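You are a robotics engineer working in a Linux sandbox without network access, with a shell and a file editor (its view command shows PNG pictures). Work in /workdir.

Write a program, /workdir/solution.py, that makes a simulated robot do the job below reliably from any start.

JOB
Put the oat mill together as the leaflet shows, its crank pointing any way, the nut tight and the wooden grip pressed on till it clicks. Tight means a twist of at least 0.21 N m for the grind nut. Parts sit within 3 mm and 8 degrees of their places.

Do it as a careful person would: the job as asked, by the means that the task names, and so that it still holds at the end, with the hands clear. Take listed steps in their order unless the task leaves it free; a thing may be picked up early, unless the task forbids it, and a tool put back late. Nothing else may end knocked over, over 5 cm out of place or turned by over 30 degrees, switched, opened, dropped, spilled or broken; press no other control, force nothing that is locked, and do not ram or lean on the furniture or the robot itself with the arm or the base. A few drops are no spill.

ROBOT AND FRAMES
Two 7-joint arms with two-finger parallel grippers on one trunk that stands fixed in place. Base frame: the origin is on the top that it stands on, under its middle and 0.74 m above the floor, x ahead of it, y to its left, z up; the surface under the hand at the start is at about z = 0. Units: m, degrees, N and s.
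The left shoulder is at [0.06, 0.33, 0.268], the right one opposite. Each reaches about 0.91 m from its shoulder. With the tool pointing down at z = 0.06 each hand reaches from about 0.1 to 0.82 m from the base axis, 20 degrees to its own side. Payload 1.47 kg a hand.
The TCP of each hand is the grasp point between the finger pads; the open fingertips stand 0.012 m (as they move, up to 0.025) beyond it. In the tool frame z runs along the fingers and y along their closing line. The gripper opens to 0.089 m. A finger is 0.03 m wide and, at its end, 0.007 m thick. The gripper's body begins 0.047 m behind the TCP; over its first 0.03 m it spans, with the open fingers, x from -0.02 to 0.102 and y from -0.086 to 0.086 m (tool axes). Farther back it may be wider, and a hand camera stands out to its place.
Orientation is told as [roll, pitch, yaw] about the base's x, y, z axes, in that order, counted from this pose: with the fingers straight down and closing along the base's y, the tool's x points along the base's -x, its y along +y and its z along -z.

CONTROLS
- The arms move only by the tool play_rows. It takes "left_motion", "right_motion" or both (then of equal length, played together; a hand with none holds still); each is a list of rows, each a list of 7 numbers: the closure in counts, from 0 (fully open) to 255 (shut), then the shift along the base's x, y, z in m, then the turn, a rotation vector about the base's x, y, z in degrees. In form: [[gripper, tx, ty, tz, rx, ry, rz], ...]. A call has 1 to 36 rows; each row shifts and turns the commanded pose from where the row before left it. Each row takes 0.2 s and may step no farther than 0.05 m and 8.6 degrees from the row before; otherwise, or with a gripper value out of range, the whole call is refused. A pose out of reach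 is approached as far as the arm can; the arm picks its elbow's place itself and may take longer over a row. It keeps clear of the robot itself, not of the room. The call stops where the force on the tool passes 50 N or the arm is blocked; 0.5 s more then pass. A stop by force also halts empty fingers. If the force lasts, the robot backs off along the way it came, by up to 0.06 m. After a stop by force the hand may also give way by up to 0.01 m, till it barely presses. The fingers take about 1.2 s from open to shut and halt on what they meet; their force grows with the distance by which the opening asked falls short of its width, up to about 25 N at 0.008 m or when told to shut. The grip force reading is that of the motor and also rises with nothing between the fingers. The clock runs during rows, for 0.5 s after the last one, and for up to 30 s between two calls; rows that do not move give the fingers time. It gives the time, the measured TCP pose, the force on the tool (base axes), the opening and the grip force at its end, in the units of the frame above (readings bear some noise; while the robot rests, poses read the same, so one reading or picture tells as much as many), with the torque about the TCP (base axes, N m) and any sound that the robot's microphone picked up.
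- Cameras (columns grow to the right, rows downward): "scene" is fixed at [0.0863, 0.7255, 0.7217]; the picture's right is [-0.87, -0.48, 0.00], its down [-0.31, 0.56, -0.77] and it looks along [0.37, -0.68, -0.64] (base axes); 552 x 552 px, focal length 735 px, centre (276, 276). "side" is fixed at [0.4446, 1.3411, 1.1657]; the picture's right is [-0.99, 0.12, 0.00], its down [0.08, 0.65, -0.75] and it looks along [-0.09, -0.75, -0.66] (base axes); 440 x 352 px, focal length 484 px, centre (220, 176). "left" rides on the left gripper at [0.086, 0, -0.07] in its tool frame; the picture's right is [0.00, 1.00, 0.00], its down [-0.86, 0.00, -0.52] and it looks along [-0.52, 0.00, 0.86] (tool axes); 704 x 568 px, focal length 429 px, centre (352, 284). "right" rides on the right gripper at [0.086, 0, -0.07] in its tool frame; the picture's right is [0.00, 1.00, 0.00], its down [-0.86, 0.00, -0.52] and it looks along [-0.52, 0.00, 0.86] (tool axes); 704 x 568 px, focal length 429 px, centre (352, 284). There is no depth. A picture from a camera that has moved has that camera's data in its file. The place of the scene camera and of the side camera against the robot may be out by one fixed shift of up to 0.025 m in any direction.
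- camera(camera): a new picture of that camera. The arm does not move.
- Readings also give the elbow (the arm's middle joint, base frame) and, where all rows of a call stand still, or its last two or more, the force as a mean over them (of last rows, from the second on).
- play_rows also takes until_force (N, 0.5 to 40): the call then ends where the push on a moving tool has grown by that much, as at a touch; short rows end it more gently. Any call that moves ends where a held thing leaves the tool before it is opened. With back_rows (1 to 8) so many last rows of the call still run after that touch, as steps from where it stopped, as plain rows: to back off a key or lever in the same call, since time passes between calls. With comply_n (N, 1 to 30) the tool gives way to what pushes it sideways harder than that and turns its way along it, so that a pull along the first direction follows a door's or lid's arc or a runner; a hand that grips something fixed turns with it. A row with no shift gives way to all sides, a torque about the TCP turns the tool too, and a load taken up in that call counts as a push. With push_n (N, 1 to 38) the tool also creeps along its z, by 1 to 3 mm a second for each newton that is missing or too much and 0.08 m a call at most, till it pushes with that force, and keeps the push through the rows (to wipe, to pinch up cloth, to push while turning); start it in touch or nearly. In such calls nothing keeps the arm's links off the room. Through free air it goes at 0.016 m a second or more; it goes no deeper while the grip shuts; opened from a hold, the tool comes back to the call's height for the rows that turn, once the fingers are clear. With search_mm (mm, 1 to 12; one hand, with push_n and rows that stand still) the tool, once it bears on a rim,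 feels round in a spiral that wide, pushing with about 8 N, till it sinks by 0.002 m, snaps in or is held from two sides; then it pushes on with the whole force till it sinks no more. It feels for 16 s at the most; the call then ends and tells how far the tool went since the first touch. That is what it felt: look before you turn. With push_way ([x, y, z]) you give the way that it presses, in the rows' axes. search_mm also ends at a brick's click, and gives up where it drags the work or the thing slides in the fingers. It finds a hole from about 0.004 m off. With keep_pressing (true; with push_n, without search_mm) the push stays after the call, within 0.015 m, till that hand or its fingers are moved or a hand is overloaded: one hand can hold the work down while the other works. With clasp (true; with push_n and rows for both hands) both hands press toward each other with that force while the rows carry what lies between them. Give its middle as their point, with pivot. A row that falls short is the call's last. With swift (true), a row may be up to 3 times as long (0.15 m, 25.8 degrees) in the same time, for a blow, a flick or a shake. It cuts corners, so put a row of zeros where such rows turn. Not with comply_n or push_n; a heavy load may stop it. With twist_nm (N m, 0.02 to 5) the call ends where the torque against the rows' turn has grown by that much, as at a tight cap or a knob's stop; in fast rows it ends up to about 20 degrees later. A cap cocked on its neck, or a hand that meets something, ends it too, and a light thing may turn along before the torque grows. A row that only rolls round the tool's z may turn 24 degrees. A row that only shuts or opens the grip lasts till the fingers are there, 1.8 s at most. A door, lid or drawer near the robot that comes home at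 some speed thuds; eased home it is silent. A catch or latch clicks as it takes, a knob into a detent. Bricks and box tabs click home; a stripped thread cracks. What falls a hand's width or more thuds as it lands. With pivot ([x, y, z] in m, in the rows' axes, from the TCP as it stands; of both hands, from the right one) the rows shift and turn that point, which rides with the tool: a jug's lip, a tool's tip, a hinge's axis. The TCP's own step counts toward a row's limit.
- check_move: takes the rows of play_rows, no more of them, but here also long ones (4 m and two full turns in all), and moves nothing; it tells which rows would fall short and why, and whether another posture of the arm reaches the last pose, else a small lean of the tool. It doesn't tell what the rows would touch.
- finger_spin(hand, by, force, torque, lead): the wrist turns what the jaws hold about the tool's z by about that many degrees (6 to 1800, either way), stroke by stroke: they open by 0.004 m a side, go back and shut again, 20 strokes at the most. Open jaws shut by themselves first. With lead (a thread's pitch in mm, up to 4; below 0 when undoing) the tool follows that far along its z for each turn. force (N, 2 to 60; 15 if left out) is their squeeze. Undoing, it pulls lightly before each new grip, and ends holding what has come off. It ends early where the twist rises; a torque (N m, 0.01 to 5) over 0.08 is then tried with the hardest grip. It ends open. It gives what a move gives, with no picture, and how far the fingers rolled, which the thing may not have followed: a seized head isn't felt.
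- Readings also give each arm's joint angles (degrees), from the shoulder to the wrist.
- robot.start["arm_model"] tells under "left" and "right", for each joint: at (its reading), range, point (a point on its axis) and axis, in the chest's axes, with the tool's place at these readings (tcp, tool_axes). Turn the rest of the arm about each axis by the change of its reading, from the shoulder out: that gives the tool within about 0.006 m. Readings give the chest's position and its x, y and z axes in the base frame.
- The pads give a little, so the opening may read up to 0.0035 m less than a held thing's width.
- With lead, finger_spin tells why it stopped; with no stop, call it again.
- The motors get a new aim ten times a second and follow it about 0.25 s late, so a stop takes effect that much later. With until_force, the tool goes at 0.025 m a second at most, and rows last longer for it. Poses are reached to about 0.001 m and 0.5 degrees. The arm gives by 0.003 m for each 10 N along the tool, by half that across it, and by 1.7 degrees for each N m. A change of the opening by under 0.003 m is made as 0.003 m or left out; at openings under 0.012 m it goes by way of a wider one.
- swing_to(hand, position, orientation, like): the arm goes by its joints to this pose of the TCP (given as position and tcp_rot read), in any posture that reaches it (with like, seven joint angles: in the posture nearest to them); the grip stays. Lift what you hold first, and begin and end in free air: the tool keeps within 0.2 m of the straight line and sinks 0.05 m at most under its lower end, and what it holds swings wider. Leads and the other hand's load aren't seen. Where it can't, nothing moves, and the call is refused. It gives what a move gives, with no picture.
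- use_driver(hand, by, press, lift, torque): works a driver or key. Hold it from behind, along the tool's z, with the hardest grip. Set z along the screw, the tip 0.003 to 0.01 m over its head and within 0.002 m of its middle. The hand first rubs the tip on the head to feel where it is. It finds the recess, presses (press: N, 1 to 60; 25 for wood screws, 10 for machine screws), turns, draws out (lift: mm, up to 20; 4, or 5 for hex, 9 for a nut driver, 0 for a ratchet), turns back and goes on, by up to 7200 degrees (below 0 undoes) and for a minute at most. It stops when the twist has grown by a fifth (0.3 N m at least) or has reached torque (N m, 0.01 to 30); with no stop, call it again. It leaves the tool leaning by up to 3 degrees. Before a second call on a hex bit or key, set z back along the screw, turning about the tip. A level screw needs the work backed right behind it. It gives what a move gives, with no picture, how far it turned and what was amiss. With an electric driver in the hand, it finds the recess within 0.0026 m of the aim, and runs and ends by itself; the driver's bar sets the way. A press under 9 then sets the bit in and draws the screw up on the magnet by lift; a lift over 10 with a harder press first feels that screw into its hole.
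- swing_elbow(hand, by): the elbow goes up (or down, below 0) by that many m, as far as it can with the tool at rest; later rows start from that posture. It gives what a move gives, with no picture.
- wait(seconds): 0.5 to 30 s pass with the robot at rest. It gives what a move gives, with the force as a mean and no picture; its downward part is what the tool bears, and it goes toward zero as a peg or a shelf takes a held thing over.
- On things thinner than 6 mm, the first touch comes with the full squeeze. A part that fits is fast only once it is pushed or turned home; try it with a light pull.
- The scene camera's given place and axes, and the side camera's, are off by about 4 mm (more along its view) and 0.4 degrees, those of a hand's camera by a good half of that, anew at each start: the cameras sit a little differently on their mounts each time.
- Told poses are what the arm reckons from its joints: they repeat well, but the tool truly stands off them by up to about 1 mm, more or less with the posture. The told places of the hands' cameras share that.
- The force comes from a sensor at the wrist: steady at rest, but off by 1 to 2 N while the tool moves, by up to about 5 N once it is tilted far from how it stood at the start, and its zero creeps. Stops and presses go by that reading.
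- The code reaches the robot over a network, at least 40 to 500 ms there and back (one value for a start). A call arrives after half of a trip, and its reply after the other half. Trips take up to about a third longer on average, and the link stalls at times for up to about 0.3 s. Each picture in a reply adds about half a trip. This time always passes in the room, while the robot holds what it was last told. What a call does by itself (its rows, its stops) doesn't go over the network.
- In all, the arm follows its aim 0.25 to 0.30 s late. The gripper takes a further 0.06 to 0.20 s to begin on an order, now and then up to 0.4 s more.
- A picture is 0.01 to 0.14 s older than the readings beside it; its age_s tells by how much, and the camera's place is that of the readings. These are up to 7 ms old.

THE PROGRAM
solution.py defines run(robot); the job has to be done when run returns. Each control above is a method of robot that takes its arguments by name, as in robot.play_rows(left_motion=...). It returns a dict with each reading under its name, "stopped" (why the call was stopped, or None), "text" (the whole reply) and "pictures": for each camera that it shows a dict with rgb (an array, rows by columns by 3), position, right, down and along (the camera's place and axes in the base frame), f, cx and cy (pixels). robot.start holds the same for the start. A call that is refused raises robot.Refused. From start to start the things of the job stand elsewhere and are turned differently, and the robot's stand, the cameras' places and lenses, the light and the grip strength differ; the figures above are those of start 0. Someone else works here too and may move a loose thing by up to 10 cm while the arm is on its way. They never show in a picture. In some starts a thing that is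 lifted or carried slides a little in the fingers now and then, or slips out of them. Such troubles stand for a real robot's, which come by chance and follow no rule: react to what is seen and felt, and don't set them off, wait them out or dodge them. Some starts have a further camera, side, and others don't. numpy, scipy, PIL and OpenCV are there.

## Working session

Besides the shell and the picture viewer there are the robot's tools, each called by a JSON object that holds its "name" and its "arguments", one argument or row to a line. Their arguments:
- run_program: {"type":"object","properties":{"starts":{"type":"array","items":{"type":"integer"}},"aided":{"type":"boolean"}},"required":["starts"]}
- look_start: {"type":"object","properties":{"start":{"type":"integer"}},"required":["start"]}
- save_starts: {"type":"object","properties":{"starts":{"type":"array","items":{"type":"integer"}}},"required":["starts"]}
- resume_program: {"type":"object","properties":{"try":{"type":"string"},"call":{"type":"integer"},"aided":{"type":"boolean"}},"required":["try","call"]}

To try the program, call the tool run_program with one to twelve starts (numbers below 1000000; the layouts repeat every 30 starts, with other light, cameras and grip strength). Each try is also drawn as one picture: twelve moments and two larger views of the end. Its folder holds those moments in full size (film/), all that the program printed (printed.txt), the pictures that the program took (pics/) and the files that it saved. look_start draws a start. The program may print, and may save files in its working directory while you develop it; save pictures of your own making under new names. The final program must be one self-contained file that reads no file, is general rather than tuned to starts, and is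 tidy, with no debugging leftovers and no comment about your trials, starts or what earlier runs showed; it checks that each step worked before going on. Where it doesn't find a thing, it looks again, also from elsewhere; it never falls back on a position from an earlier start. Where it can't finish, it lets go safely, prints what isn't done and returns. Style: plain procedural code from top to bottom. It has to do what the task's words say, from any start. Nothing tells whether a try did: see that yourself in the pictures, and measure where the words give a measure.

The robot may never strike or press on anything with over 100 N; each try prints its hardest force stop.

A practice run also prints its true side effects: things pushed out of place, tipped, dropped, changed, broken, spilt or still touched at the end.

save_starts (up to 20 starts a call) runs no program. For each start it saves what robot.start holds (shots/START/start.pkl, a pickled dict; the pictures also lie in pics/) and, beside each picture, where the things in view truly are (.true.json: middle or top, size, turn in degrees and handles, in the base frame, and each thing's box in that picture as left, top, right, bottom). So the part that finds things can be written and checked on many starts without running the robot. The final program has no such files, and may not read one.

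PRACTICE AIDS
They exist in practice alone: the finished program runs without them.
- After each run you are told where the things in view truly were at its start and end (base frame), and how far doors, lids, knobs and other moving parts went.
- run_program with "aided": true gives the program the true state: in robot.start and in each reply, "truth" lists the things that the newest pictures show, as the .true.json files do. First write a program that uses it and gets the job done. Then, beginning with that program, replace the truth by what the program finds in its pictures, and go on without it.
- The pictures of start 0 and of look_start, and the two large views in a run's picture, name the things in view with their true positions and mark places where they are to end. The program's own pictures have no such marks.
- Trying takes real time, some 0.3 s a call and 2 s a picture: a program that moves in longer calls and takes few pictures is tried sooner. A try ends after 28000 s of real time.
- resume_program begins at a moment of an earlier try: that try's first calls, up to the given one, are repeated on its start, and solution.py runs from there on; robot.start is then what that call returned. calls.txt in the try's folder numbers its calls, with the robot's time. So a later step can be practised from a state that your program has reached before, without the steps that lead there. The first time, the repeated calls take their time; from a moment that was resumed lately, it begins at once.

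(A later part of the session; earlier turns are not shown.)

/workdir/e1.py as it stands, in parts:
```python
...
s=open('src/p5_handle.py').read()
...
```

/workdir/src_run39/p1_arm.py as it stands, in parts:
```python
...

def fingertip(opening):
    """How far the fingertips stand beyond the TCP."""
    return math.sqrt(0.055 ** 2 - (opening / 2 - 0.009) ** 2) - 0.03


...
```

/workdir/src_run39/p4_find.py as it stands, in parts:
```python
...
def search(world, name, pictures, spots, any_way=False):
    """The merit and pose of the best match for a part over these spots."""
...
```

View /workdir/runs/040_start234/film.png

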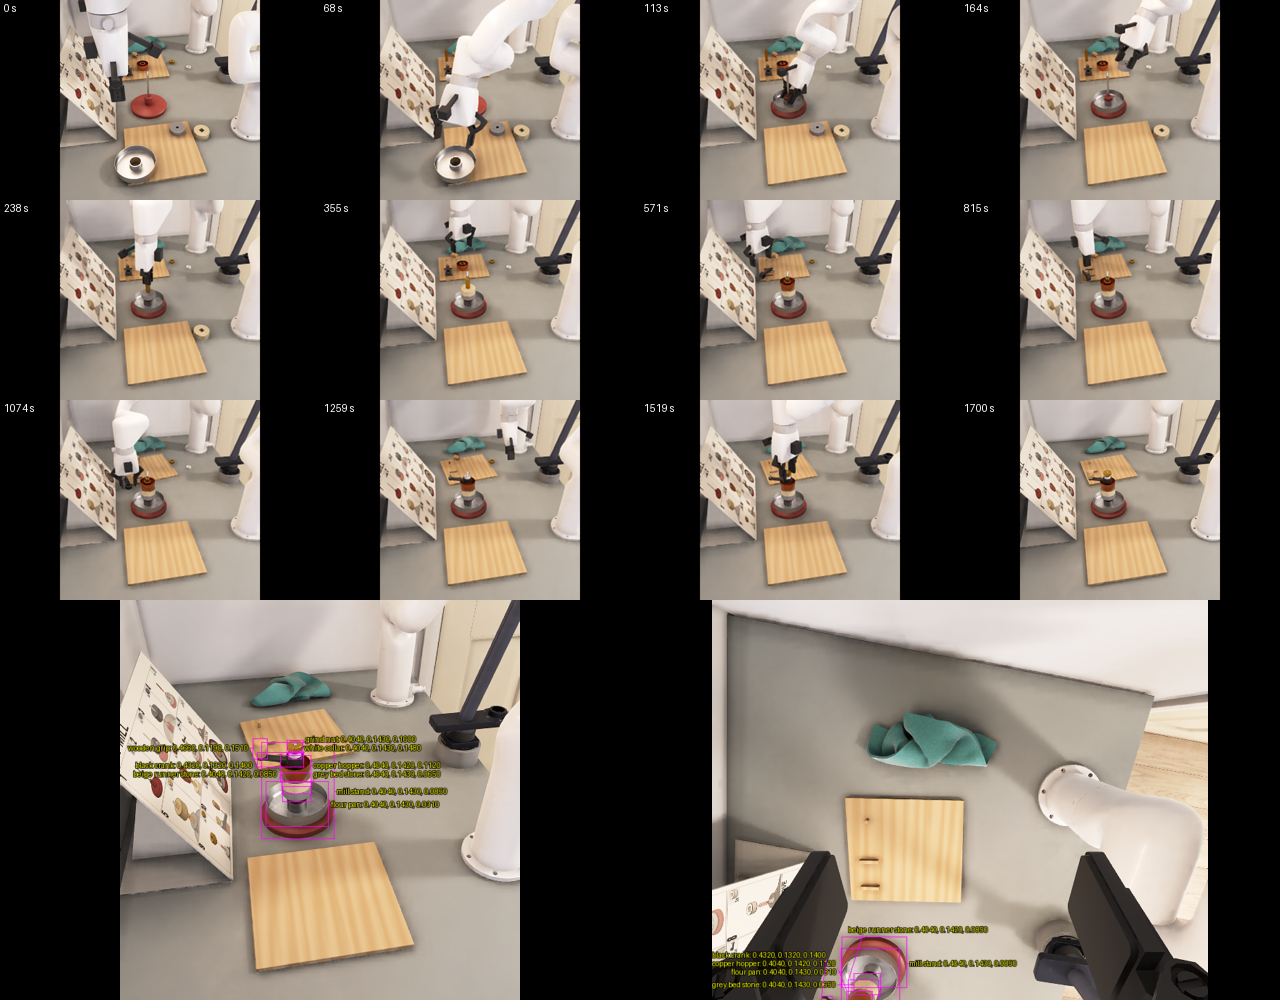

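```bash
cd /workdir && sed -n 401,723p src/p5_handle.py | grep -v '#DBG'
```

```text
    return [new] if world["score"] > FAINT else []


def give_up_lead(world, name):
    """Notes that a part is not where it was thought to be."""
    pose = world["poses"].pop(name)
    world["last seen"][name] = pose[0]
    world["false leads"].setdefault(name, []).append(tube(middle_of(name, pose), np.eye(3), 0.008, 0.03))
    raise Trouble("the %s is not where it seemed to be" % PARTS[name]["title"])


def pushing_poses(top, heights):
    """Poses of shut fingers that stand right behind the origin, to push a thing of this height along x; with costs."""
    balls, poses = SHUT_HAND, []
    for yaw, roll, pitch, high in itertools.product(range(0, 360, 90), (-36, -20, 0, 20, 36), (-35, -15, 0, 20, 40), heights):
        R = turn(EX, roll) @ turn(EY, -pitch) @ tool_rotation(yaw)
        centres = balls[:, :3] @ R.T
        lift = high - (centres[:, 2] - balls[:, 3]).min()
        pushing = centres[centres[:, 2] + lift < top - 0.001]
        if len(pushing) and R[2, 2] < -0.6:
            front = pushing[pushing[:, 0] > pushing[:, 0].max() - 0.002]
            right, left = front[:, 1].min() - 0.0035, front[:, 1].max() + 0.0035
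            for aside, handicap in (((left + right) / 2, 0), (left, 1.5), (right, 1.5), (left + 0.0035, 4), (right - 0.0035, 4)):
                cost = handicap + (abs(roll) + abs(pitch)) / 40 + high * 100 + 0.01 / (left - right)
                poses.append(((np.array([-front[:, 0].max() - 0.0035, -aside, lift]), R), cost))
    return poses


def pushes_for(world, name):
    """Routes of shut fingers that push a part to where it has more room, and their costs."""
    pose, balls = world["poses"][name], SHUT_HAND
    hull, others = hull_of(name) @ pose[1].T + pose[0], solids_of(world, name)
    bulk = rims_of(placed(PARTS[name]["solids"], pose)[0]) if name == "crank" else hull
    ground = ground_height(world, bulk.mean(0)[None])[0]
    centre = bulk.mean(0) * (1, 1, 0) + EZ * ground
    blocking = props_for(world, name, ground)
    now = clearance(hull[None], 0, blocking)[0]
    funnel = np.vstack([ring(r, z, (0, 1), (0, 1), count=16)[:, :3] for r, z in ((0.022, 0.005), (0.04, 0.01), (0.07, 0.04))])
    fingers, routes, costs = pushing_poses(bulk[:, 2].max() - ground, (0.002, 0.012)), [], []
    for R in (turn(EZ, angle) for angle in range(0, 360, 15) if fingers):
        way = R[:, 0]
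        starts = [compose((centre + way * (((bulk - centre) @ way).min() - 0.006), R), tool) for tool, _ in fingers]
        room = np.min([room_for([shifted(start, EZ * up) for start in starts], balls, solids_of(world))
                       for up in (0, 0.02, 0.06)], 0)
        for length in (0.025, 0.05, 0.08, 0.11):
            fine, end = np.flatnonzero(room > 0.0005), centre + way * length
            room[fine] = np.min([room[fine]] + [room_for([shifted(starts[k], way * (length + more)) for k in fine], balls, others)
                                                for more in (-0.01, 0.006)], 0)
            sweep = clearance(hull + np.linspace(0, length, 12)[:, None, None] * way, 0, blocking).min()
            crowding = np.mean(clearance((end + funnel)[:, None], 0, blocking + world["cloth"]) < 0.004)
            cost = crowding * 30 + length * 8 + max(min(now, 0.002) - sweep - 0.001, 0) * 700
            cost += np.linalg.norm(np.maximum(np.abs(end[:2] - (0.35, 0)) - (0.1, 0.36), 0)) * 30 + max(0.12 - end[0], 0) * 150
            for k in np.flatnonzero(room > 0.0005):
                routes.append([shifted(starts[k], EZ * 0.06), starts[k], shifted(starts[k], way * (length + 0.006))])
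                costs.append(cost + fingers[k][1] + max(0.002 - room[k], 0) * 500)
    return routes, np.array(costs)


def tipping_pushes(world):
    """Routes of shut fingers that tip the crank from its side onto its base, and their costs."""
    position, R = world["poses"]["crank"]
    radius, way = PARTS["crank"]["radius"], unit(R[:, 2] * (-1, -1, 0))
    behind = position + R[:, 2] * (PARTS["crank"]["height"] + 0.006) - EZ * radius, turn(EZ, heading(way))
    fingers = pushing_poses(2 * radius, (1.35 * radius,))
    starts = [compose(behind, tool) for tool, _ in fingers]
    routes = [[shifted(start, EZ * 0.06), start, shifted(start, way * 0.026)] for start in starts]
    room = np.min([room_for([route[k] for route in routes], SHUT_HAND, solids_of(world, *but))
                   for k, but in enumerate(([], [], ["crank"]))], 0)
    fine = np.flatnonzero(room > 0.0015)
    return [routes[k] for k in fine], np.array([fingers[k][1] for k in fine])


def push_clear(robot, world, name):
    """Pushes a part that the fingers can't get round onto its base, or to where it has more room."""
    on_its_side = name == "crank" and abs(world["poses"][name][1][2, 1]) > 0.7
    routes, costs = tipping_pushes(world) if on_its_side and len(world["pushed from"]) % 3 < 2 else ([], [])
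    if not routes:
        routes, costs = pushes_for(world, name)
    for tried in world["pushed from"]:
        costs = costs + [2.5 * (np.linalg.norm(start[0] - tried) < 0.015) for _, start, _ in routes]
    world["misses"] = []
    for hand in hands_for(world, name) * (len(routes) > 0 and not on_shaft(world, name)):
        park(robot, world, other_hand(hand))
        set_opening(robot, world, hand, 0)
        index = go(robot, world, hand, routes, costs, SHUT_HAND, solids_of(world))
        if index is not None:
            _, start, end = routes[index]
            world["pushed from"].append(start[0])
            if not move(robot, world, hand, start, 0.005, until_force=6):
                move(robot, world, hand, end, 0.004, until_force=8)
            pushed = (tool_pose(world, hand)[0] - start[0]) * (1, 1, 0)
            world["poses"][name] = shifted(world["poses"][name], pushed - 0.006 * unit(pushed))
            rise(robot, world, hand, 0.1)
            if not inspect(robot, world, name):
                find_again(robot, world, name)
            break
    else:
        world["last seen"][name] = world["poses"].pop(name)[0]
    raise Trouble("the fingers can't get round the %s" % PARTS[name]["title"])


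def descend(robot, world, name, hand, grasp, pictures):
    """Brings open fingers down round a part, looking on the way; gives the grasp that they are at, or None."""
    world["closure"][hand] = closure_for(grasp["gape"])
    stop = move(robot, world, hand, over(grasp, 0.04), 0.012)
    pictures = still_true(world, name, pictures, take_picture(robot, world, hand))
    if stop or len(pictures) < 2:
        return None
    if not on_shaft(world, name):
        world["poses"][name] = polish(world, name, pictures, world["poses"][name], 0.001)[1]
    grasp = same_grasp(world, name, grasp)
    if grasp is None or not can_follow(robot, world, hand, over(grasp, 0.03), grasp["tool"]):
        return None
    world["closure"][hand], world["poses"][name] = closure_for(grasp["gape"]), grasp["pose"]
    stop = move(robot, world, hand, over(grasp, 0.03), 0.012) or \
        move(robot, world, hand, over(grasp, 0.003), 0.004, until_force=6) or move(robot, world, hand, grasp["tool"])
    last = take_picture(robot, world, hand)
    score, pose = polish(world, name, [last], grasp["pose"])
    moved = np.linalg.norm(middle_of(name, pose) - middle_of(name, grasp["pose"]))
    return grasp if not stop and score > 0.45 * world["score"] and moved < 0.005 else None


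def reach_round(robot, world, name):
    """Brings the better hand's fingers round a part; gives the hand and the grasp, or None to begin again."""
    pictures, arrived = [], None
    if (on_shaft(world, name) or is_level(world["poses"][name])) and len(world["misses"]) < 7:
        arrived = go_over(robot, world, name)
    if arrived is None:
        pictures = inspect(robot, world, name)
        if not pictures:
            give_up_lead(world, name)
        arrived = go_over(robot, world, name) if len(world["misses"]) < 7 else None
    if arrived is None:
        return push_clear(robot, world, name)
    hand, planned = arrived
    pictures = still_true(world, name, pictures, take_picture(robot, world, hand))
    if not pictures:
        give_up_lead(world, name)
    if is_level(world["poses"][name]):
        pictures = pictures[-1:]
    grasp = same_grasp(world, name, planned)
    if grasp and can_follow(robot, world, hand, over(grasp, 0.04), grasp["tool"]):
        grasp = descend(robot, world, name, hand, grasp, pictures)
        if grasp:
            return hand, grasp
        rise(robot, world, hand, 0.06)
    world["misses"].append((hand, planned["tool"]))
    return None


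def rise(robot, world, hand, height):
    """Takes the hand up; an empty one that is held up backs off along its fingers first."""
    tool = world["aim"][hand]
    way = (EZ if world["held"] else way_up(tool[1])) * height
    if move(robot, world, hand, shifted(tool, way), 0.012) and not world["held"]:
        back = -0.03 * tool[1][:, 2]
        move(robot, world, hand, shifted(world["aim"][hand], back), 0.008, until_force=10)
        move(robot, world, hand, shifted(tool, way + back), 0.012)


def is_holding(world):
    held = world["held"]
    return abs(opening_of(world, held["hand"]) - width_of(held["name"]) + 0.001) < 0.0045


def check_hold(world):
    if world["held"] and not is_holding(world):
        raise Trouble("the %s is not in the fingers" % PARTS[world["held"]["name"]]["title"])


def pick_up(robot, world, name, hand):
    """Shuts the fingers that stand round a part, and lifts it."""
    lift = lift_for(world, name)
    set_fingers(robot, world, hand, 0)
    position, R = compose(invert(tool_pose(world, hand)), world["poses"][name])
    axis = unit(R[:, 2] * (1, 0, 1))
    middle = middle_of(name, (position, R)) * (1, 0, 1)
    R = turn(np.cross(R[:, 2], axis) + 1e-9, angle_between(R[:, 2], axis)) @ R
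    world["held"] = {"name": name, "hand": hand, "pose": (middle - axis * PARTS[name]["height"] / 2, R),
                     "sure": is_level(world["poses"][name])}
    check_hold(world)
    move(robot, world, hand, shifted(world["aim"][hand], EZ * 0.02), 0.005)
    rise(robot, world, hand, lift - 0.02)
    check_hold(world)
    world["false leads"].pop(name, None)
    world["misses"], world["pushed from"] = [], []


def look_in_hand(world, pictures):
    """Measures how the held part sits in the fingers."""
    held = world["held"]
    name, (position, R) = held["name"], held["pose"]
    form, pictures = PARTS[name]["form"], [dict(in_tool_frame(picture), **{"hidden by": []}) for picture in pictures]
    pivot = position + R[:, 2] * np.mean(PARTS[name]["held"][1:])
    about = np.stack([np.cross(EY, R[:, 2]), EY, R[:, 2]], 1)
    results, aside = [], np.arange(-0.003, 0.0031, 0.00075) - position[1]
    for across, handicap in (((0,), 0.0), (np.arange(-0.01, 0.0101, 0.0015), 0.15 if held["sure"] else 0.05)):
        slides = np.array([(x, y, z, pitch) for x in across for y in aside for z in np.arange(-0.016, 0.0081, 0.001)
                           for pitch in range(-42, 43, 6)])
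        turns = from_rotvec(np.radians(slides[:, 3:]) * EY)
        positions = pivot + turns @ (position - pivot) + slides[:, :3] @ about.T
        support = edge_support(world, pictures[-1:], form, positions, turns @ R, 0.0006)[0]
        k = np.argmax(support - np.linalg.norm(slides * (12, 12, 8, 0.003), axis=1))
        spreads = (0.0006 if handicap else 0.00015, 0.0006, 0.001), (0.1, 2 if slides[k, 3] else 0.3, 2)
        body = {"form": form, "pose": (positions[k], turns[k] @ R), "pictures": pictures, "firm": stiffness(*spreads, about)}
        fit(world, [body], [0.0015, 0.0015])
        aside = [body["pose"][0][1] - position[1]]
        if PARTS[name]["sides"] == 4 and name != "sleeve":
            body["pose"] = best_spin(world, name, pictures, body["pose"])
        fit(world, [body], [0.0012, 0.0008, 0.0008])
        score = edge_support(world, pictures, form, body["pose"][0][None], body["pose"][1][None], 0.0003)[0][0]
        results.append((score - handicap, body["pose"]))
        if score > 0.75 and held["sure"]:
            break
    score, pose = best_of(*results)
    held["pose"] = right_way_round(world, name, pictures, pose) if score > FAINT else pose
    return score


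def tool_for(world, pose):
    """The tool's pose that puts the held part there."""
    return compose(pose, invert(world["held"]["pose"]))


def held_pose(world):
    return compose(tool_pose(world, world["held"]["hand"]), world["held"]["pose"])


def loaded_hand(world):
    """Spheres that cover the hand and what it holds."""
    held = world["held"]
    points = hull_of(held["name"]) @ held["pose"][1].T + held["pose"][0]
    return np.vstack([hand_spheres(width_of(held["name"])), np.column_stack([points, np.full(len(points), 0.004)])])


def present_hold(world):
    """The held part's hold in the terms of holds_of, and the turn of the part about its axis in it."""
    position, R = invert(world["held"]["pose"])
    spin = turn(EZ, heading(R[:, 1]) - 90)
    position, R = spin.T @ position, spin.T @ R
    return ((position, R), math.degrees(math.atan2(R[2, 0], -R[0, 0])), 0.0), spin


def free_spots(world, name):
    """Level places with room round them, and what each costs."""
    hand = world["held"]["hand"]
    spots = grid((0.33, -0.2 * SIDE[hand]), 0.12, 0.22, 0.02)
    reach = PARTS[name]["radius"] + 0.025 * (name == "crank")
    tall = [solid for solid in solids_of(world, name) + world["cloth"] if not is_floor(solid)]
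    room = clearance((spots + 0.018 * EZ)[:, None], reach, tall)
    edge = np.min([np.abs(outside_board(spots, board)) for board in world["boards"]], 0) - reach
    from_shoulder = np.linalg.norm((spots - world["model"][hand]["point"][0])[:, :2], axis=1)
    costs = np.maximum(0.07 - room, 0) * 30 + np.maximum(0.03 - edge, 0) * 40 + np.abs(from_shoulder - 0.34) * 4
    costs[(room < 0.012) | (edge < 0.004)] = np.inf
    chosen = []
    while len(chosen) < 7 and costs.min() < np.inf:
        k = np.argmin(costs)
        chosen.append((spots[k], costs[k]))
        costs[np.linalg.norm(spots - spots[k], axis=1) < 0.05] = np.inf
    return chosen


def lower(robot, world, hand, depth, step, force):
    """Goes straight down till it is that deep or meets something; tells whether it did meet something."""
    count = max(1, math.ceil(depth / step))
    stop = play(robot, world, hand, [[world["closure"][hand], 0, 0, -float(depth) / count, 0, 0, 0]] * count, until_force=force)
    check_hold(world)
    return bool(stop)


def let_go(robot, world, height, margin=0.014, back=0.0):
    """Opens the fingers, draws them back by so much and takes the hand straight up."""
    name, hand = world["held"]["name"], world["held"]["hand"]
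    world["poses"][name] = held_pose(world)
    set_fingers(robot, world, hand, width_of(name) + margin)
    world["held"], tool = None, world["aim"][hand]
    if back:
        move(robot, world, hand, shifted(tool, -back * tool[1][:, 2]), 0.005, until_force=8)
    rise(robot, world, hand, height)


def set_down(robot, world):
    """Stands the held part on a free place, as upright as the hold allows."""
    name, hand = world["held"]["name"], world["held"]["hand"]
    look_in_hand(world, [take_picture(robot, world, hand)])
    hold, spin = present_hold(world)
    tilts, cost = setting_tilts(name, [hold], False)
    if cost[0] == np.inf and abs(hold[1]) > 70:
        tilts, cost = setting_tilts(name, [hold], True)
    tilt = tilts[0] if cost[0] < np.inf else np.clip(hold[1], -20, 35) - hold[1]
    routes, costs, solids = [], [], solids_of(world, name)
    for spot, spot_cost in free_spots(world, name):
        rotations = np.array([turn(EZ, yaw) @ turn(EY, tilt) @ spin.T for yaw in range(0, 360, 30)])
        tools = [tool_for(world, pose) for pose in zip(at_rest(world, name, np.tile(spot, (12, 1)), rotations), rotations)]
        room = np.min([room_for([shifted(tool, EZ * up) for tool in tools], hand_spheres(gape_for(name)), solids)
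                       for up in (0.002, 0.03, 0.06)] + [room_for(tools, loaded_hand(world), props_for(world, name, 1))], 0)
        routes += [[shifted(tool, EZ * up) for up in (0.07, 0.035, 0)] for tool, free in zip(tools, room) if free > 0]
        costs += [spot_cost] * int(np.sum(room > 0))
    index = go(robot, world, hand, routes, np.array(costs), loaded_hand(world), solids) if routes else None
    if index is None:
        raise Trouble("there is no place for the %s" % PARTS[name]["title"])
    check_hold(world)
    move(robot, world, hand, shifted(routes[index][-1], EZ * 0.025), 0.015)
    lower(robot, world, hand, 0.02, 0.004, 5) or lower(robot, world, hand, 0.009, 0.001, 3)
    topples = name == "crank" and abs(tilt) > 45
    let_go(robot, world, 0.07, 0.018, 0.075 * topples)
    position, R = world["poses"][name]
    rested = upright_to(R[:, 2]).T @ R if R[2, 2] > 0.8 or topples else R
    middle = middle_of(name, (position, R)) + rested[:, 0] * 0.02 * topples
    world["poses"][name] = at_rest(world, name, middle[None], rested[None])[0], rested
    look_at(world, name, [take_picture(robot, world, hand)])
```

```bash
cd /workdir && awk '$2>430 && $2<1130' runs/040_start234/calls.txt | grep -c . ; awk '$2>430 && $2<1130 && $4=="camera"' runs/040_start234/calls.txt | awk '{printf "%s@%d ",$1,$2}'; echo; ls runs/040_start234/pics | grep png | tr '\n' ' ' | sed 's/.png//g;s/_right/r/g;s/_left/l/g'
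```

```text
192
185@432 194@448 196@451 198@454 201@479 204@494 212@528 215@543 220@571 225@589 236@628 241@653 248@680 253@697 262@743 265@766 268@785 271@798 280@834 283@846 287@868 292@883 301@920 306@937 309@956 314@975 327@1033 330@1048 337@1064 340@1068 345@1075 353@1087 355@1090 360@1098 362@1100 374@1129 
000l 000r 000_scene 000_side 005l 008l 010l 014r 017r 019r 024l 028l 034l 044l 047l 060l 066l 070l 076l 085l 088l 097l 104r 108r 113r 121r 123r 133r 141l 145l 150l 157l 159l 170l 177r 181r 187r 193r 195r 206r 210r 213r 218r 228r 230r 232r 236r 239r 248r 252r 258r 263r 275r 281r 289r 294r 304r 308r 311r 314r 324r 327r 332r 337r 347r 352r 355r 361r 375l 378l 385r 388r 394r 402r 404r 409r 411r 423r 429r 434r 436r 439r 444r 451r 453r 462r 468r 473r 477r 480r 484r 488r 494r 499r 509l 512l 517l 524l 526l 542l 549r 552r 554r 557r 562r 566r 574r 579r 582r 587r 595r 597r 605r 607r 620r 
```

```bash
cd /workdir && python3 -c "
from PIL import Image, ImageDraw
ims='236 239 248 252 258 263 275 281 289 294 304 308 311 314 324 327 332 337 347 352'.split()
W=Image.new('RGB',(5*320,4*280))
for k,n in enumerate(ims):
    im=Image.open(f'runs/040_start234/pics/{n}_right.png').convert('RGB').crop((112,60,592,480)).resize((320,280),Image.LANCZOS)
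    ImageDraw.Draw(im).text((3,3),n,fill=(255,0,0))
    W.paste(im,(k%5*320,k//5*280))
W.save('v/a.png')
"
```

```text
(no output)
```

View /workdir/v/a.png

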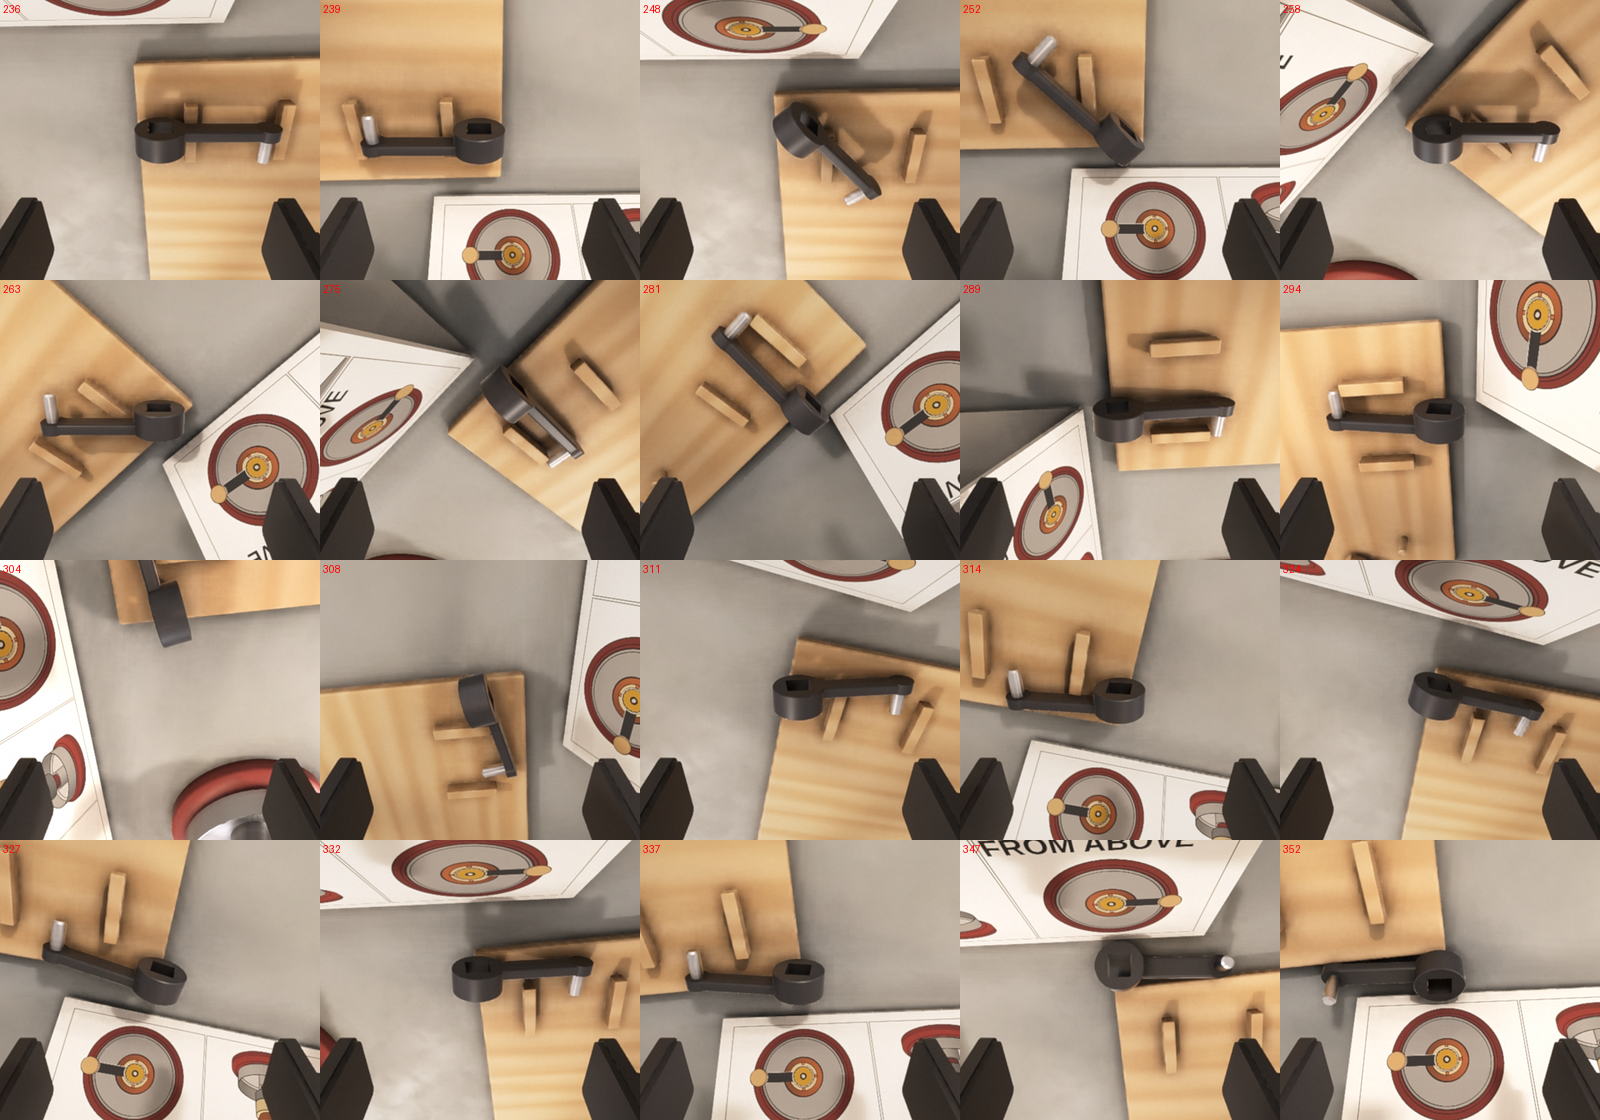

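```bash
cd /workdir && sed -n '/^PARTS = /,$p' src/p2_shapes.py | grep -v '#DBG' | cut -c1-170 | grep -v 'lathe\|both_faces' ; python3 - <<'E'
import re
src=open('src/p4_find.py').read()+open('src/p1_arm.py').read()
for n in ('middle_of','at_rest','props_for','solids_of','set_fingers','set_opening','fingertip','ground_height'):
    m=re.search(r'^def %s\(.*?(?=^\S|\Z)'%n,src[src.find('def %s('%n):].replace('\ndef ','\ndef ',1),re.S|re.M)
    i=src.find('def %s('%n); j=src.find('\n\n\n',i)
    print('\n'.join(l for l in src[i:j].split('\n') if '#DBG' not in l) if i>=0 else 'no '+n)
E
grep -n "width_of(" src/p[1-6]_*.py | grep -v "def width_of" | grep -i "held\|let_go" | cut -c1-190; cat ed.py res.sh
```

```text
PARTS = {
    "stand": {
        "title": "mill stand", "radius": 0.074, "height": 0.016, "sides": 0,
        "solids": [drum(0.074, 0, 0.018), drum(0.016, 0, 0.056), drum(0.004, 0, SHAFT_TIP)]},
    "pan": {
        "title": "flour pan", "radius": 0.062, "height": 0.026, "sides": 0, "seat": 0.018, "held": (0.02, 0.002, 0.024),
                      face_ring(0.0616, 0.026), ring(0.058, 0.002, (-1, 0.1), (-1, 0.1)),
        "solids": [drum(0.062, 0, 0.026, 0.06), drum(0.062, 0, 0.002), drum(0.02, 0, 0.024)]},
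    "bed": {
        "title": "grey bed stone", "radius": 0.028, "height": 0.018, "sides": 0, "seat": 0.056, "held": (0.028, 0, 0.018),
        "solids": [drum(0.028, 0, 0.018)]},
    "sleeve": {
        "title": "square drive sleeve", "radius": 0.01, "height": 0.067, "sides": 4, "seat": 0.074,
        "held": (0.007, 0.04, 0.067),
        "solids": [block((0, 0, 0.0335), np.eye(3), (0.014, 0.014, 0.067))]},
    "runner": {
        "title": "beige runner stone", "radius": 0.028, "height": 0.022, "sides": 4, "seat": 0.074,
        "held": (0.028, 0, 0.022),
        "solids": [drum(0.028, 0, 0.022)]},
    "hopper": {
        "title": "copper hopper", "radius": 0.029, "height": 0.032, "sides": 4, "seat": 0.096,
        "held": (0.029, 0.018, 0.032),
        "solids": [drum(0.022, 0, 0.01), drum(0.026, 0.007, 0.016), drum(0.029, 0.014, 0.032)]},
    "crank": {
        "title": "black crank", "radius": 0.016, "height": 0.016, "sides": 1, "seat": 0.128, "held": (0.016, 0, 0.016),
        "solids": [drum(0.016, 0, 0.016), block((0.04, 0, 0.0035), np.eye(3), (0.056, 0.014, 0.007)),
                   drum(0.008, 0, 0.007, x=0.066), drum(0.004, 0, 0.025, x=0.066)]},
    "collar": {
        "title": "white collar", "radius": 0.012, "height": 0.009, "sides": 0, "seat": 0.144, "held": (0.012, 0, 0.009),
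        "solids": [drum(0.012, 0, 0.009)]},
    "nut": {
        "title": "grind nut", "radius": 0.015, "height": 0.015, "sides": 0, "seat": 0.153, "held": (0.015, 0.004, 0.015),
        "solids": [drum(0.008, 0, 0.005), drum(0.015, 0.004, 0.015)]},
    "grip": {
        "title": "wooden grip", "radius": 0.013, "height": 0.032, "sides": 0, "seat": 0.135, "held": (0.013, 0.012, 0.028),
                            soft=(1, 2, 3, 4), spacing=0.003),
                      face_ring(0.0042, 0.001, -1, count=14), face_ring(0.0052, 0, -1, count=14)),
        "solids": [drum(0.01, 0, 0.013), drum(0.013, 0.012, 0.029), drum(0.0105, 0.02, 0.032)]},
}
STONES = ("bed", "runner")
REVERSIBLE = ("sleeve", "runner", "collar")
ORDER = ("pan", "bed", "sleeve", "runner", "hopper", "crank", "collar", "nut", "grip")


# Colours against the table's grey, as (lightness, redness, yellowness), and how far they spread.
COLOURS = {
    "stand": ((-33, 88, 6), (50, 25, 20)), "pan": ((0, 0, -2), (70, 16, 14)), "bed": ((0, 2, -3), (40, 9, 9)),
    "sleeve": ((-50, 50, 85), (70, 35, 45)), "runner": ((15, 3, 15), (40, 10, 9)),
    "hopper": ((-95, 90, 42), (80, 35, 25)), "crank": ((-65, 10, 3), (40, 14, 13)),
    "collar": ((25, -5, -5), (40, 11, 10)), "nut": ((-35, 25, 80), (70, 25, 40)),
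    "grip": ((-10, 25, 32), (55, 13, 13)), "board": ((0, 21, 28), (45, 11, 10)),
    "cloth": ((-35, -60, 1), (80, 22, 25)), "leaflet": ((30, -2, 2), (30, 10, 10))}
GLEAMING = ("pan", "sleeve", "runner", "collar", "nut", "leaflet")


def middle_of(name, pose):
    return pose[0] + pose[1][:, 2] * PARTS[name]["height"] / 2
def at_rest(world, name, spots, rotations):
    """The positions of a part that lies with its middle over these spots."""
    positions = (spots - rotations[:, :, 2] * PARTS[name]["height"] / 2) * (1, 1, 0)
    if name != "stand":
        hull = hull_of(name) @ rotations.transpose(0, 2, 1) + positions[:, None]
        positions[:, 2] = (ground_height(world, hull) - hull[..., 2]).max(1)
    return positions
def props_for(world, name, height):
    """The solids that stand up above this height, and so can prop or stop a part."""
    return [solid for solid in solids_of(world, name) if not is_floor(solid) or solid["centre"][2] > height]
def solids_of(world, *but):
    """Everything that is to be kept clear of, except the parts named."""
    return world["room"] + world["holders"] + part_solids(world, *but)
def set_fingers(robot, world, hand, opening):
    world["closure"][hand] = closure_for(opening)
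    play(robot, world, hand, [[world["closure"][hand], 0, 0, 0, 0, 0, 0]])
def set_opening(robot, world, hand, opening):
    if world["closure"][hand] != closure_for(opening):
        set_fingers(robot, world, hand, opening)
def fingertip(opening):
    """How far the fingertips stand beyond the TCP."""
    return math.sqrt(0.055 ** 2 - (opening / 2 - 0.009) ** 2) - 0.03
def ground_height(world, points):
    height = np.zeros(points.shape[:-1])
    for board in world["boards"]:
        height[outside_board(points, board) < -0.004] = BOARD_SIZE[2]
    if "stand" in world["poses"]:
        from_shaft = np.linalg.norm((points - world["poses"]["stand"][0])[..., :2], axis=-1)
        height[from_shaft < PARTS["stand"]["radius"] - 0.004] = 0.018 + 0.002 * ("pan" in world["mill"])
    return height
src/p5_handle.py:566:    return abs(opening_of(world, held["hand"]) - width_of(held["name"]) + 0.001) < 0.0045
src/p5_handle.py:641:    return np.vstack([hand_spheres(width_of(held["name"])), np.column_stack([points, np.full(len(points), 0.004)])])
import re
def sub(f,a,b,n=1):
    f=[x for x in __import__("glob").glob("/workdir/src/%s*"%f)][0]
    s=open(f).read()
    assert s.count(a)>=1,(f,a)
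    assert n!=1 or s.count(a)==1,(f,a,s.count(a))
    open(f,'w').write(s.replace(a,b))
def func(f,name,new):
    f=[x for x in __import__("glob").glob("/workdir/src/%s*"%f)][0]
    s=open(f).read()
    m=re.search(r'^def %s\(.*?(?=^\n\n|\Z)'%name,s,re.S|re.M)
    open(f,'w').write(s[:m.start()]+new.lstrip('\n')+s[m.end():])
#!/bin/bash
# res.sh RUN TAG [experiment file] : builds solution.py to resume from world_TAG.pkl; prints the call number
./mk.sh
[ -n "$3" ] && cat src/$3 >> solution.py
python3 - "$1" "$2" <<'P'
import sys,glob,base64,zlib,pickle
d=[x for x in glob.glob("/workdir/runs/%03d_*"%int(sys.argv[1].split(":")[0])) if ":" not in sys.argv[1] or x.endswith("start"+sys.argv[1].split(":")[1])][0]
b=open(d+'/world_%s.pkl'%sys.argv[2],'rb').read()
open('/workdir/solution.py','a').write('import base64,zlib\nRESUME=zlib.decompress(base64.b64decode(%r))\n'%base64.b64encode(zlib.compress(b)))
t=pickle.loads(b)['reading']['t']
L=[l.split() for l in open(d+'/calls.txt') if l.strip() and l.split()[0].isdigit()]
print(d,'t',t,[' '.join(l) for l in L if abs(float(l[1])-t)<0.7])
P
```

```bash
cd /workdir && grep -n "drop_hook\|#DBG" src/p5_handle.py | sed -n '1,200p' | awk -F: '$1>380' | cut -c1-230; python3 - <<'E'
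src=open('/workdir/src/p2_shapes.py').read()+open('/workdir/src/p1_arm.py').read()+open('/workdir/src/p0_head.py').read()
for n in ('clearance','tool_rotation','hand_spheres'):
    i=src.find('def %s('%n); j=src.find('\n\n\n',i)
    print('\n'.join(l for l in src[i:j].split('\n') if '#DBG' not in l) if i>=0 else 'no '+n)
E
```

```text
489:            log(" push", name, start[0], end[0], start[1][:, 2], costs[index])  #DBG
521:    log("  at grasp", stop, round(score, 2), round(moved * 1000, 1), force_on(world, hand))  #DBG
522:    show(world, [last], PARTS[name]["form"], world["poses"][name], name + "_at")  #DBG
584:    log("  closed", opening_of(world, hand), force_on(world, hand), "hold", world["held"]["pose"][0] * 1000, "was y", position[1] * 1000)  #DBG
588:    log("  lifted", opening_of(world, hand), force_on(world, hand))  #DBG
589:    drop_hook(robot, world, 0)  #DBG
619:        log("  in hand", handicap, round(score, 2), (body["pose"][0] - position) @ about * 1000, np.degrees(rotvec(body["pose"][1] @ R.T)) @ about)  #DBG
624:    show(world, pictures[-1:], form, held["pose"], name + "_hand")  #DBG
675:    log("    lower", round(depth, 4), stop, force_on(world, hand), world["held"] and held_pose(world)[0] * 1000)  #DBG
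708:    log(" set down", name, "lean", round(hold[1]), "tilt", tilt, len(routes))  #DBG
def clearance(centres, radii, solids):
    """For each set of spheres, the least distance to any of the solids."""
    least = np.full(len(centres), 1.0)
    low = centres.min((0, 1)) - 0.1
    high = centres.max((0, 1)) + 0.1
    for solid in solids:
        a, b, c = solid["half"]
        reach = np.abs(solid["R"]) @ ((a, a, c) if solid["round"] else (a, b, c))
        if np.any(solid["centre"] + reach < low) or np.any(solid["centre"] - reach > high):
            continue
        local = (centres - solid["centre"]) @ solid["R"]
        if solid["round"]:
            r = np.hypot(local[..., 0], local[..., 1])
            out = [np.maximum(r - a, b - r), np.abs(local[..., 2]) - c]
        else:
            out = [np.abs(local[..., k]) - h for k, h in enumerate((a, b, c))]
        distance = np.sqrt(sum(np.maximum(o, 0) ** 2 for o in out)) + np.minimum(np.maximum.reduce(out), 0)
        least = np.minimum(least, (distance - radii).min(1) - solid["gap"])
    return least
def tool_rotation(yaw, lean=0.0):
    """Fingers down; lean tips the hand about its closing line so that the camera rises."""
    return turn(EZ, yaw) @ turn(EY, lean) @ TOOL_DOWN
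def hand_spheres(opening):
    """Spheres (x, y, z, radius) that cover the gripper and its camera, in the tool frame."""
    tip, half = fingertip(opening), opening / 2
    balls = [(0.094, 0, -0.085, 0.021), (0.075, 0, -0.099, 0.007), (0.062, 0, -0.107, 0.007),
             (0.049, 0, -0.115, 0.007), (0, 0, -0.072, 0.022), (0, 0, -0.054, 0.007)]
    for s in (-1, 1):
        balls += [(x, s * (half + 0.0035), tip - z, 0.0035)
                  for x in (-0.012, -0.004, 0.004, 0.012) for z in (0.003, 0.011, 0.02, 0.03, 0.04)]
        balls += [(x, s * (half + 0.007), tip - z, 0.006) for x in (-0.005, 0.005) for z in (0.016, 0.027, 0.038)]
        balls += [(0, s * (half + 0.012), tip - 0.05, 0.014), (0, s * (half + 0.03), tip - 0.07, 0.011),
                  (0, s * max(0.048, half + 0.034), -0.07, 0.011), (0, s * 0.03, -0.075, 0.026),
                  (0, s * 0.02, -0.105, 0.033), (0, s * 0.01, -0.145, 0.042)]
        balls += [(x, s * y, -0.06, 0.012) for x in (-0.013, 0.013) for y in (0.014, 0.042)]
        balls += [(s * (0.022 + 0.0018 * k), 0, -0.052 - 0.009 * k, 0.006) for k in range(6)]
        balls += [(-0.049, s * 0.007, z, 0.012) for z in (-0.092, -0.114)]
    return np.array(balls)
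```

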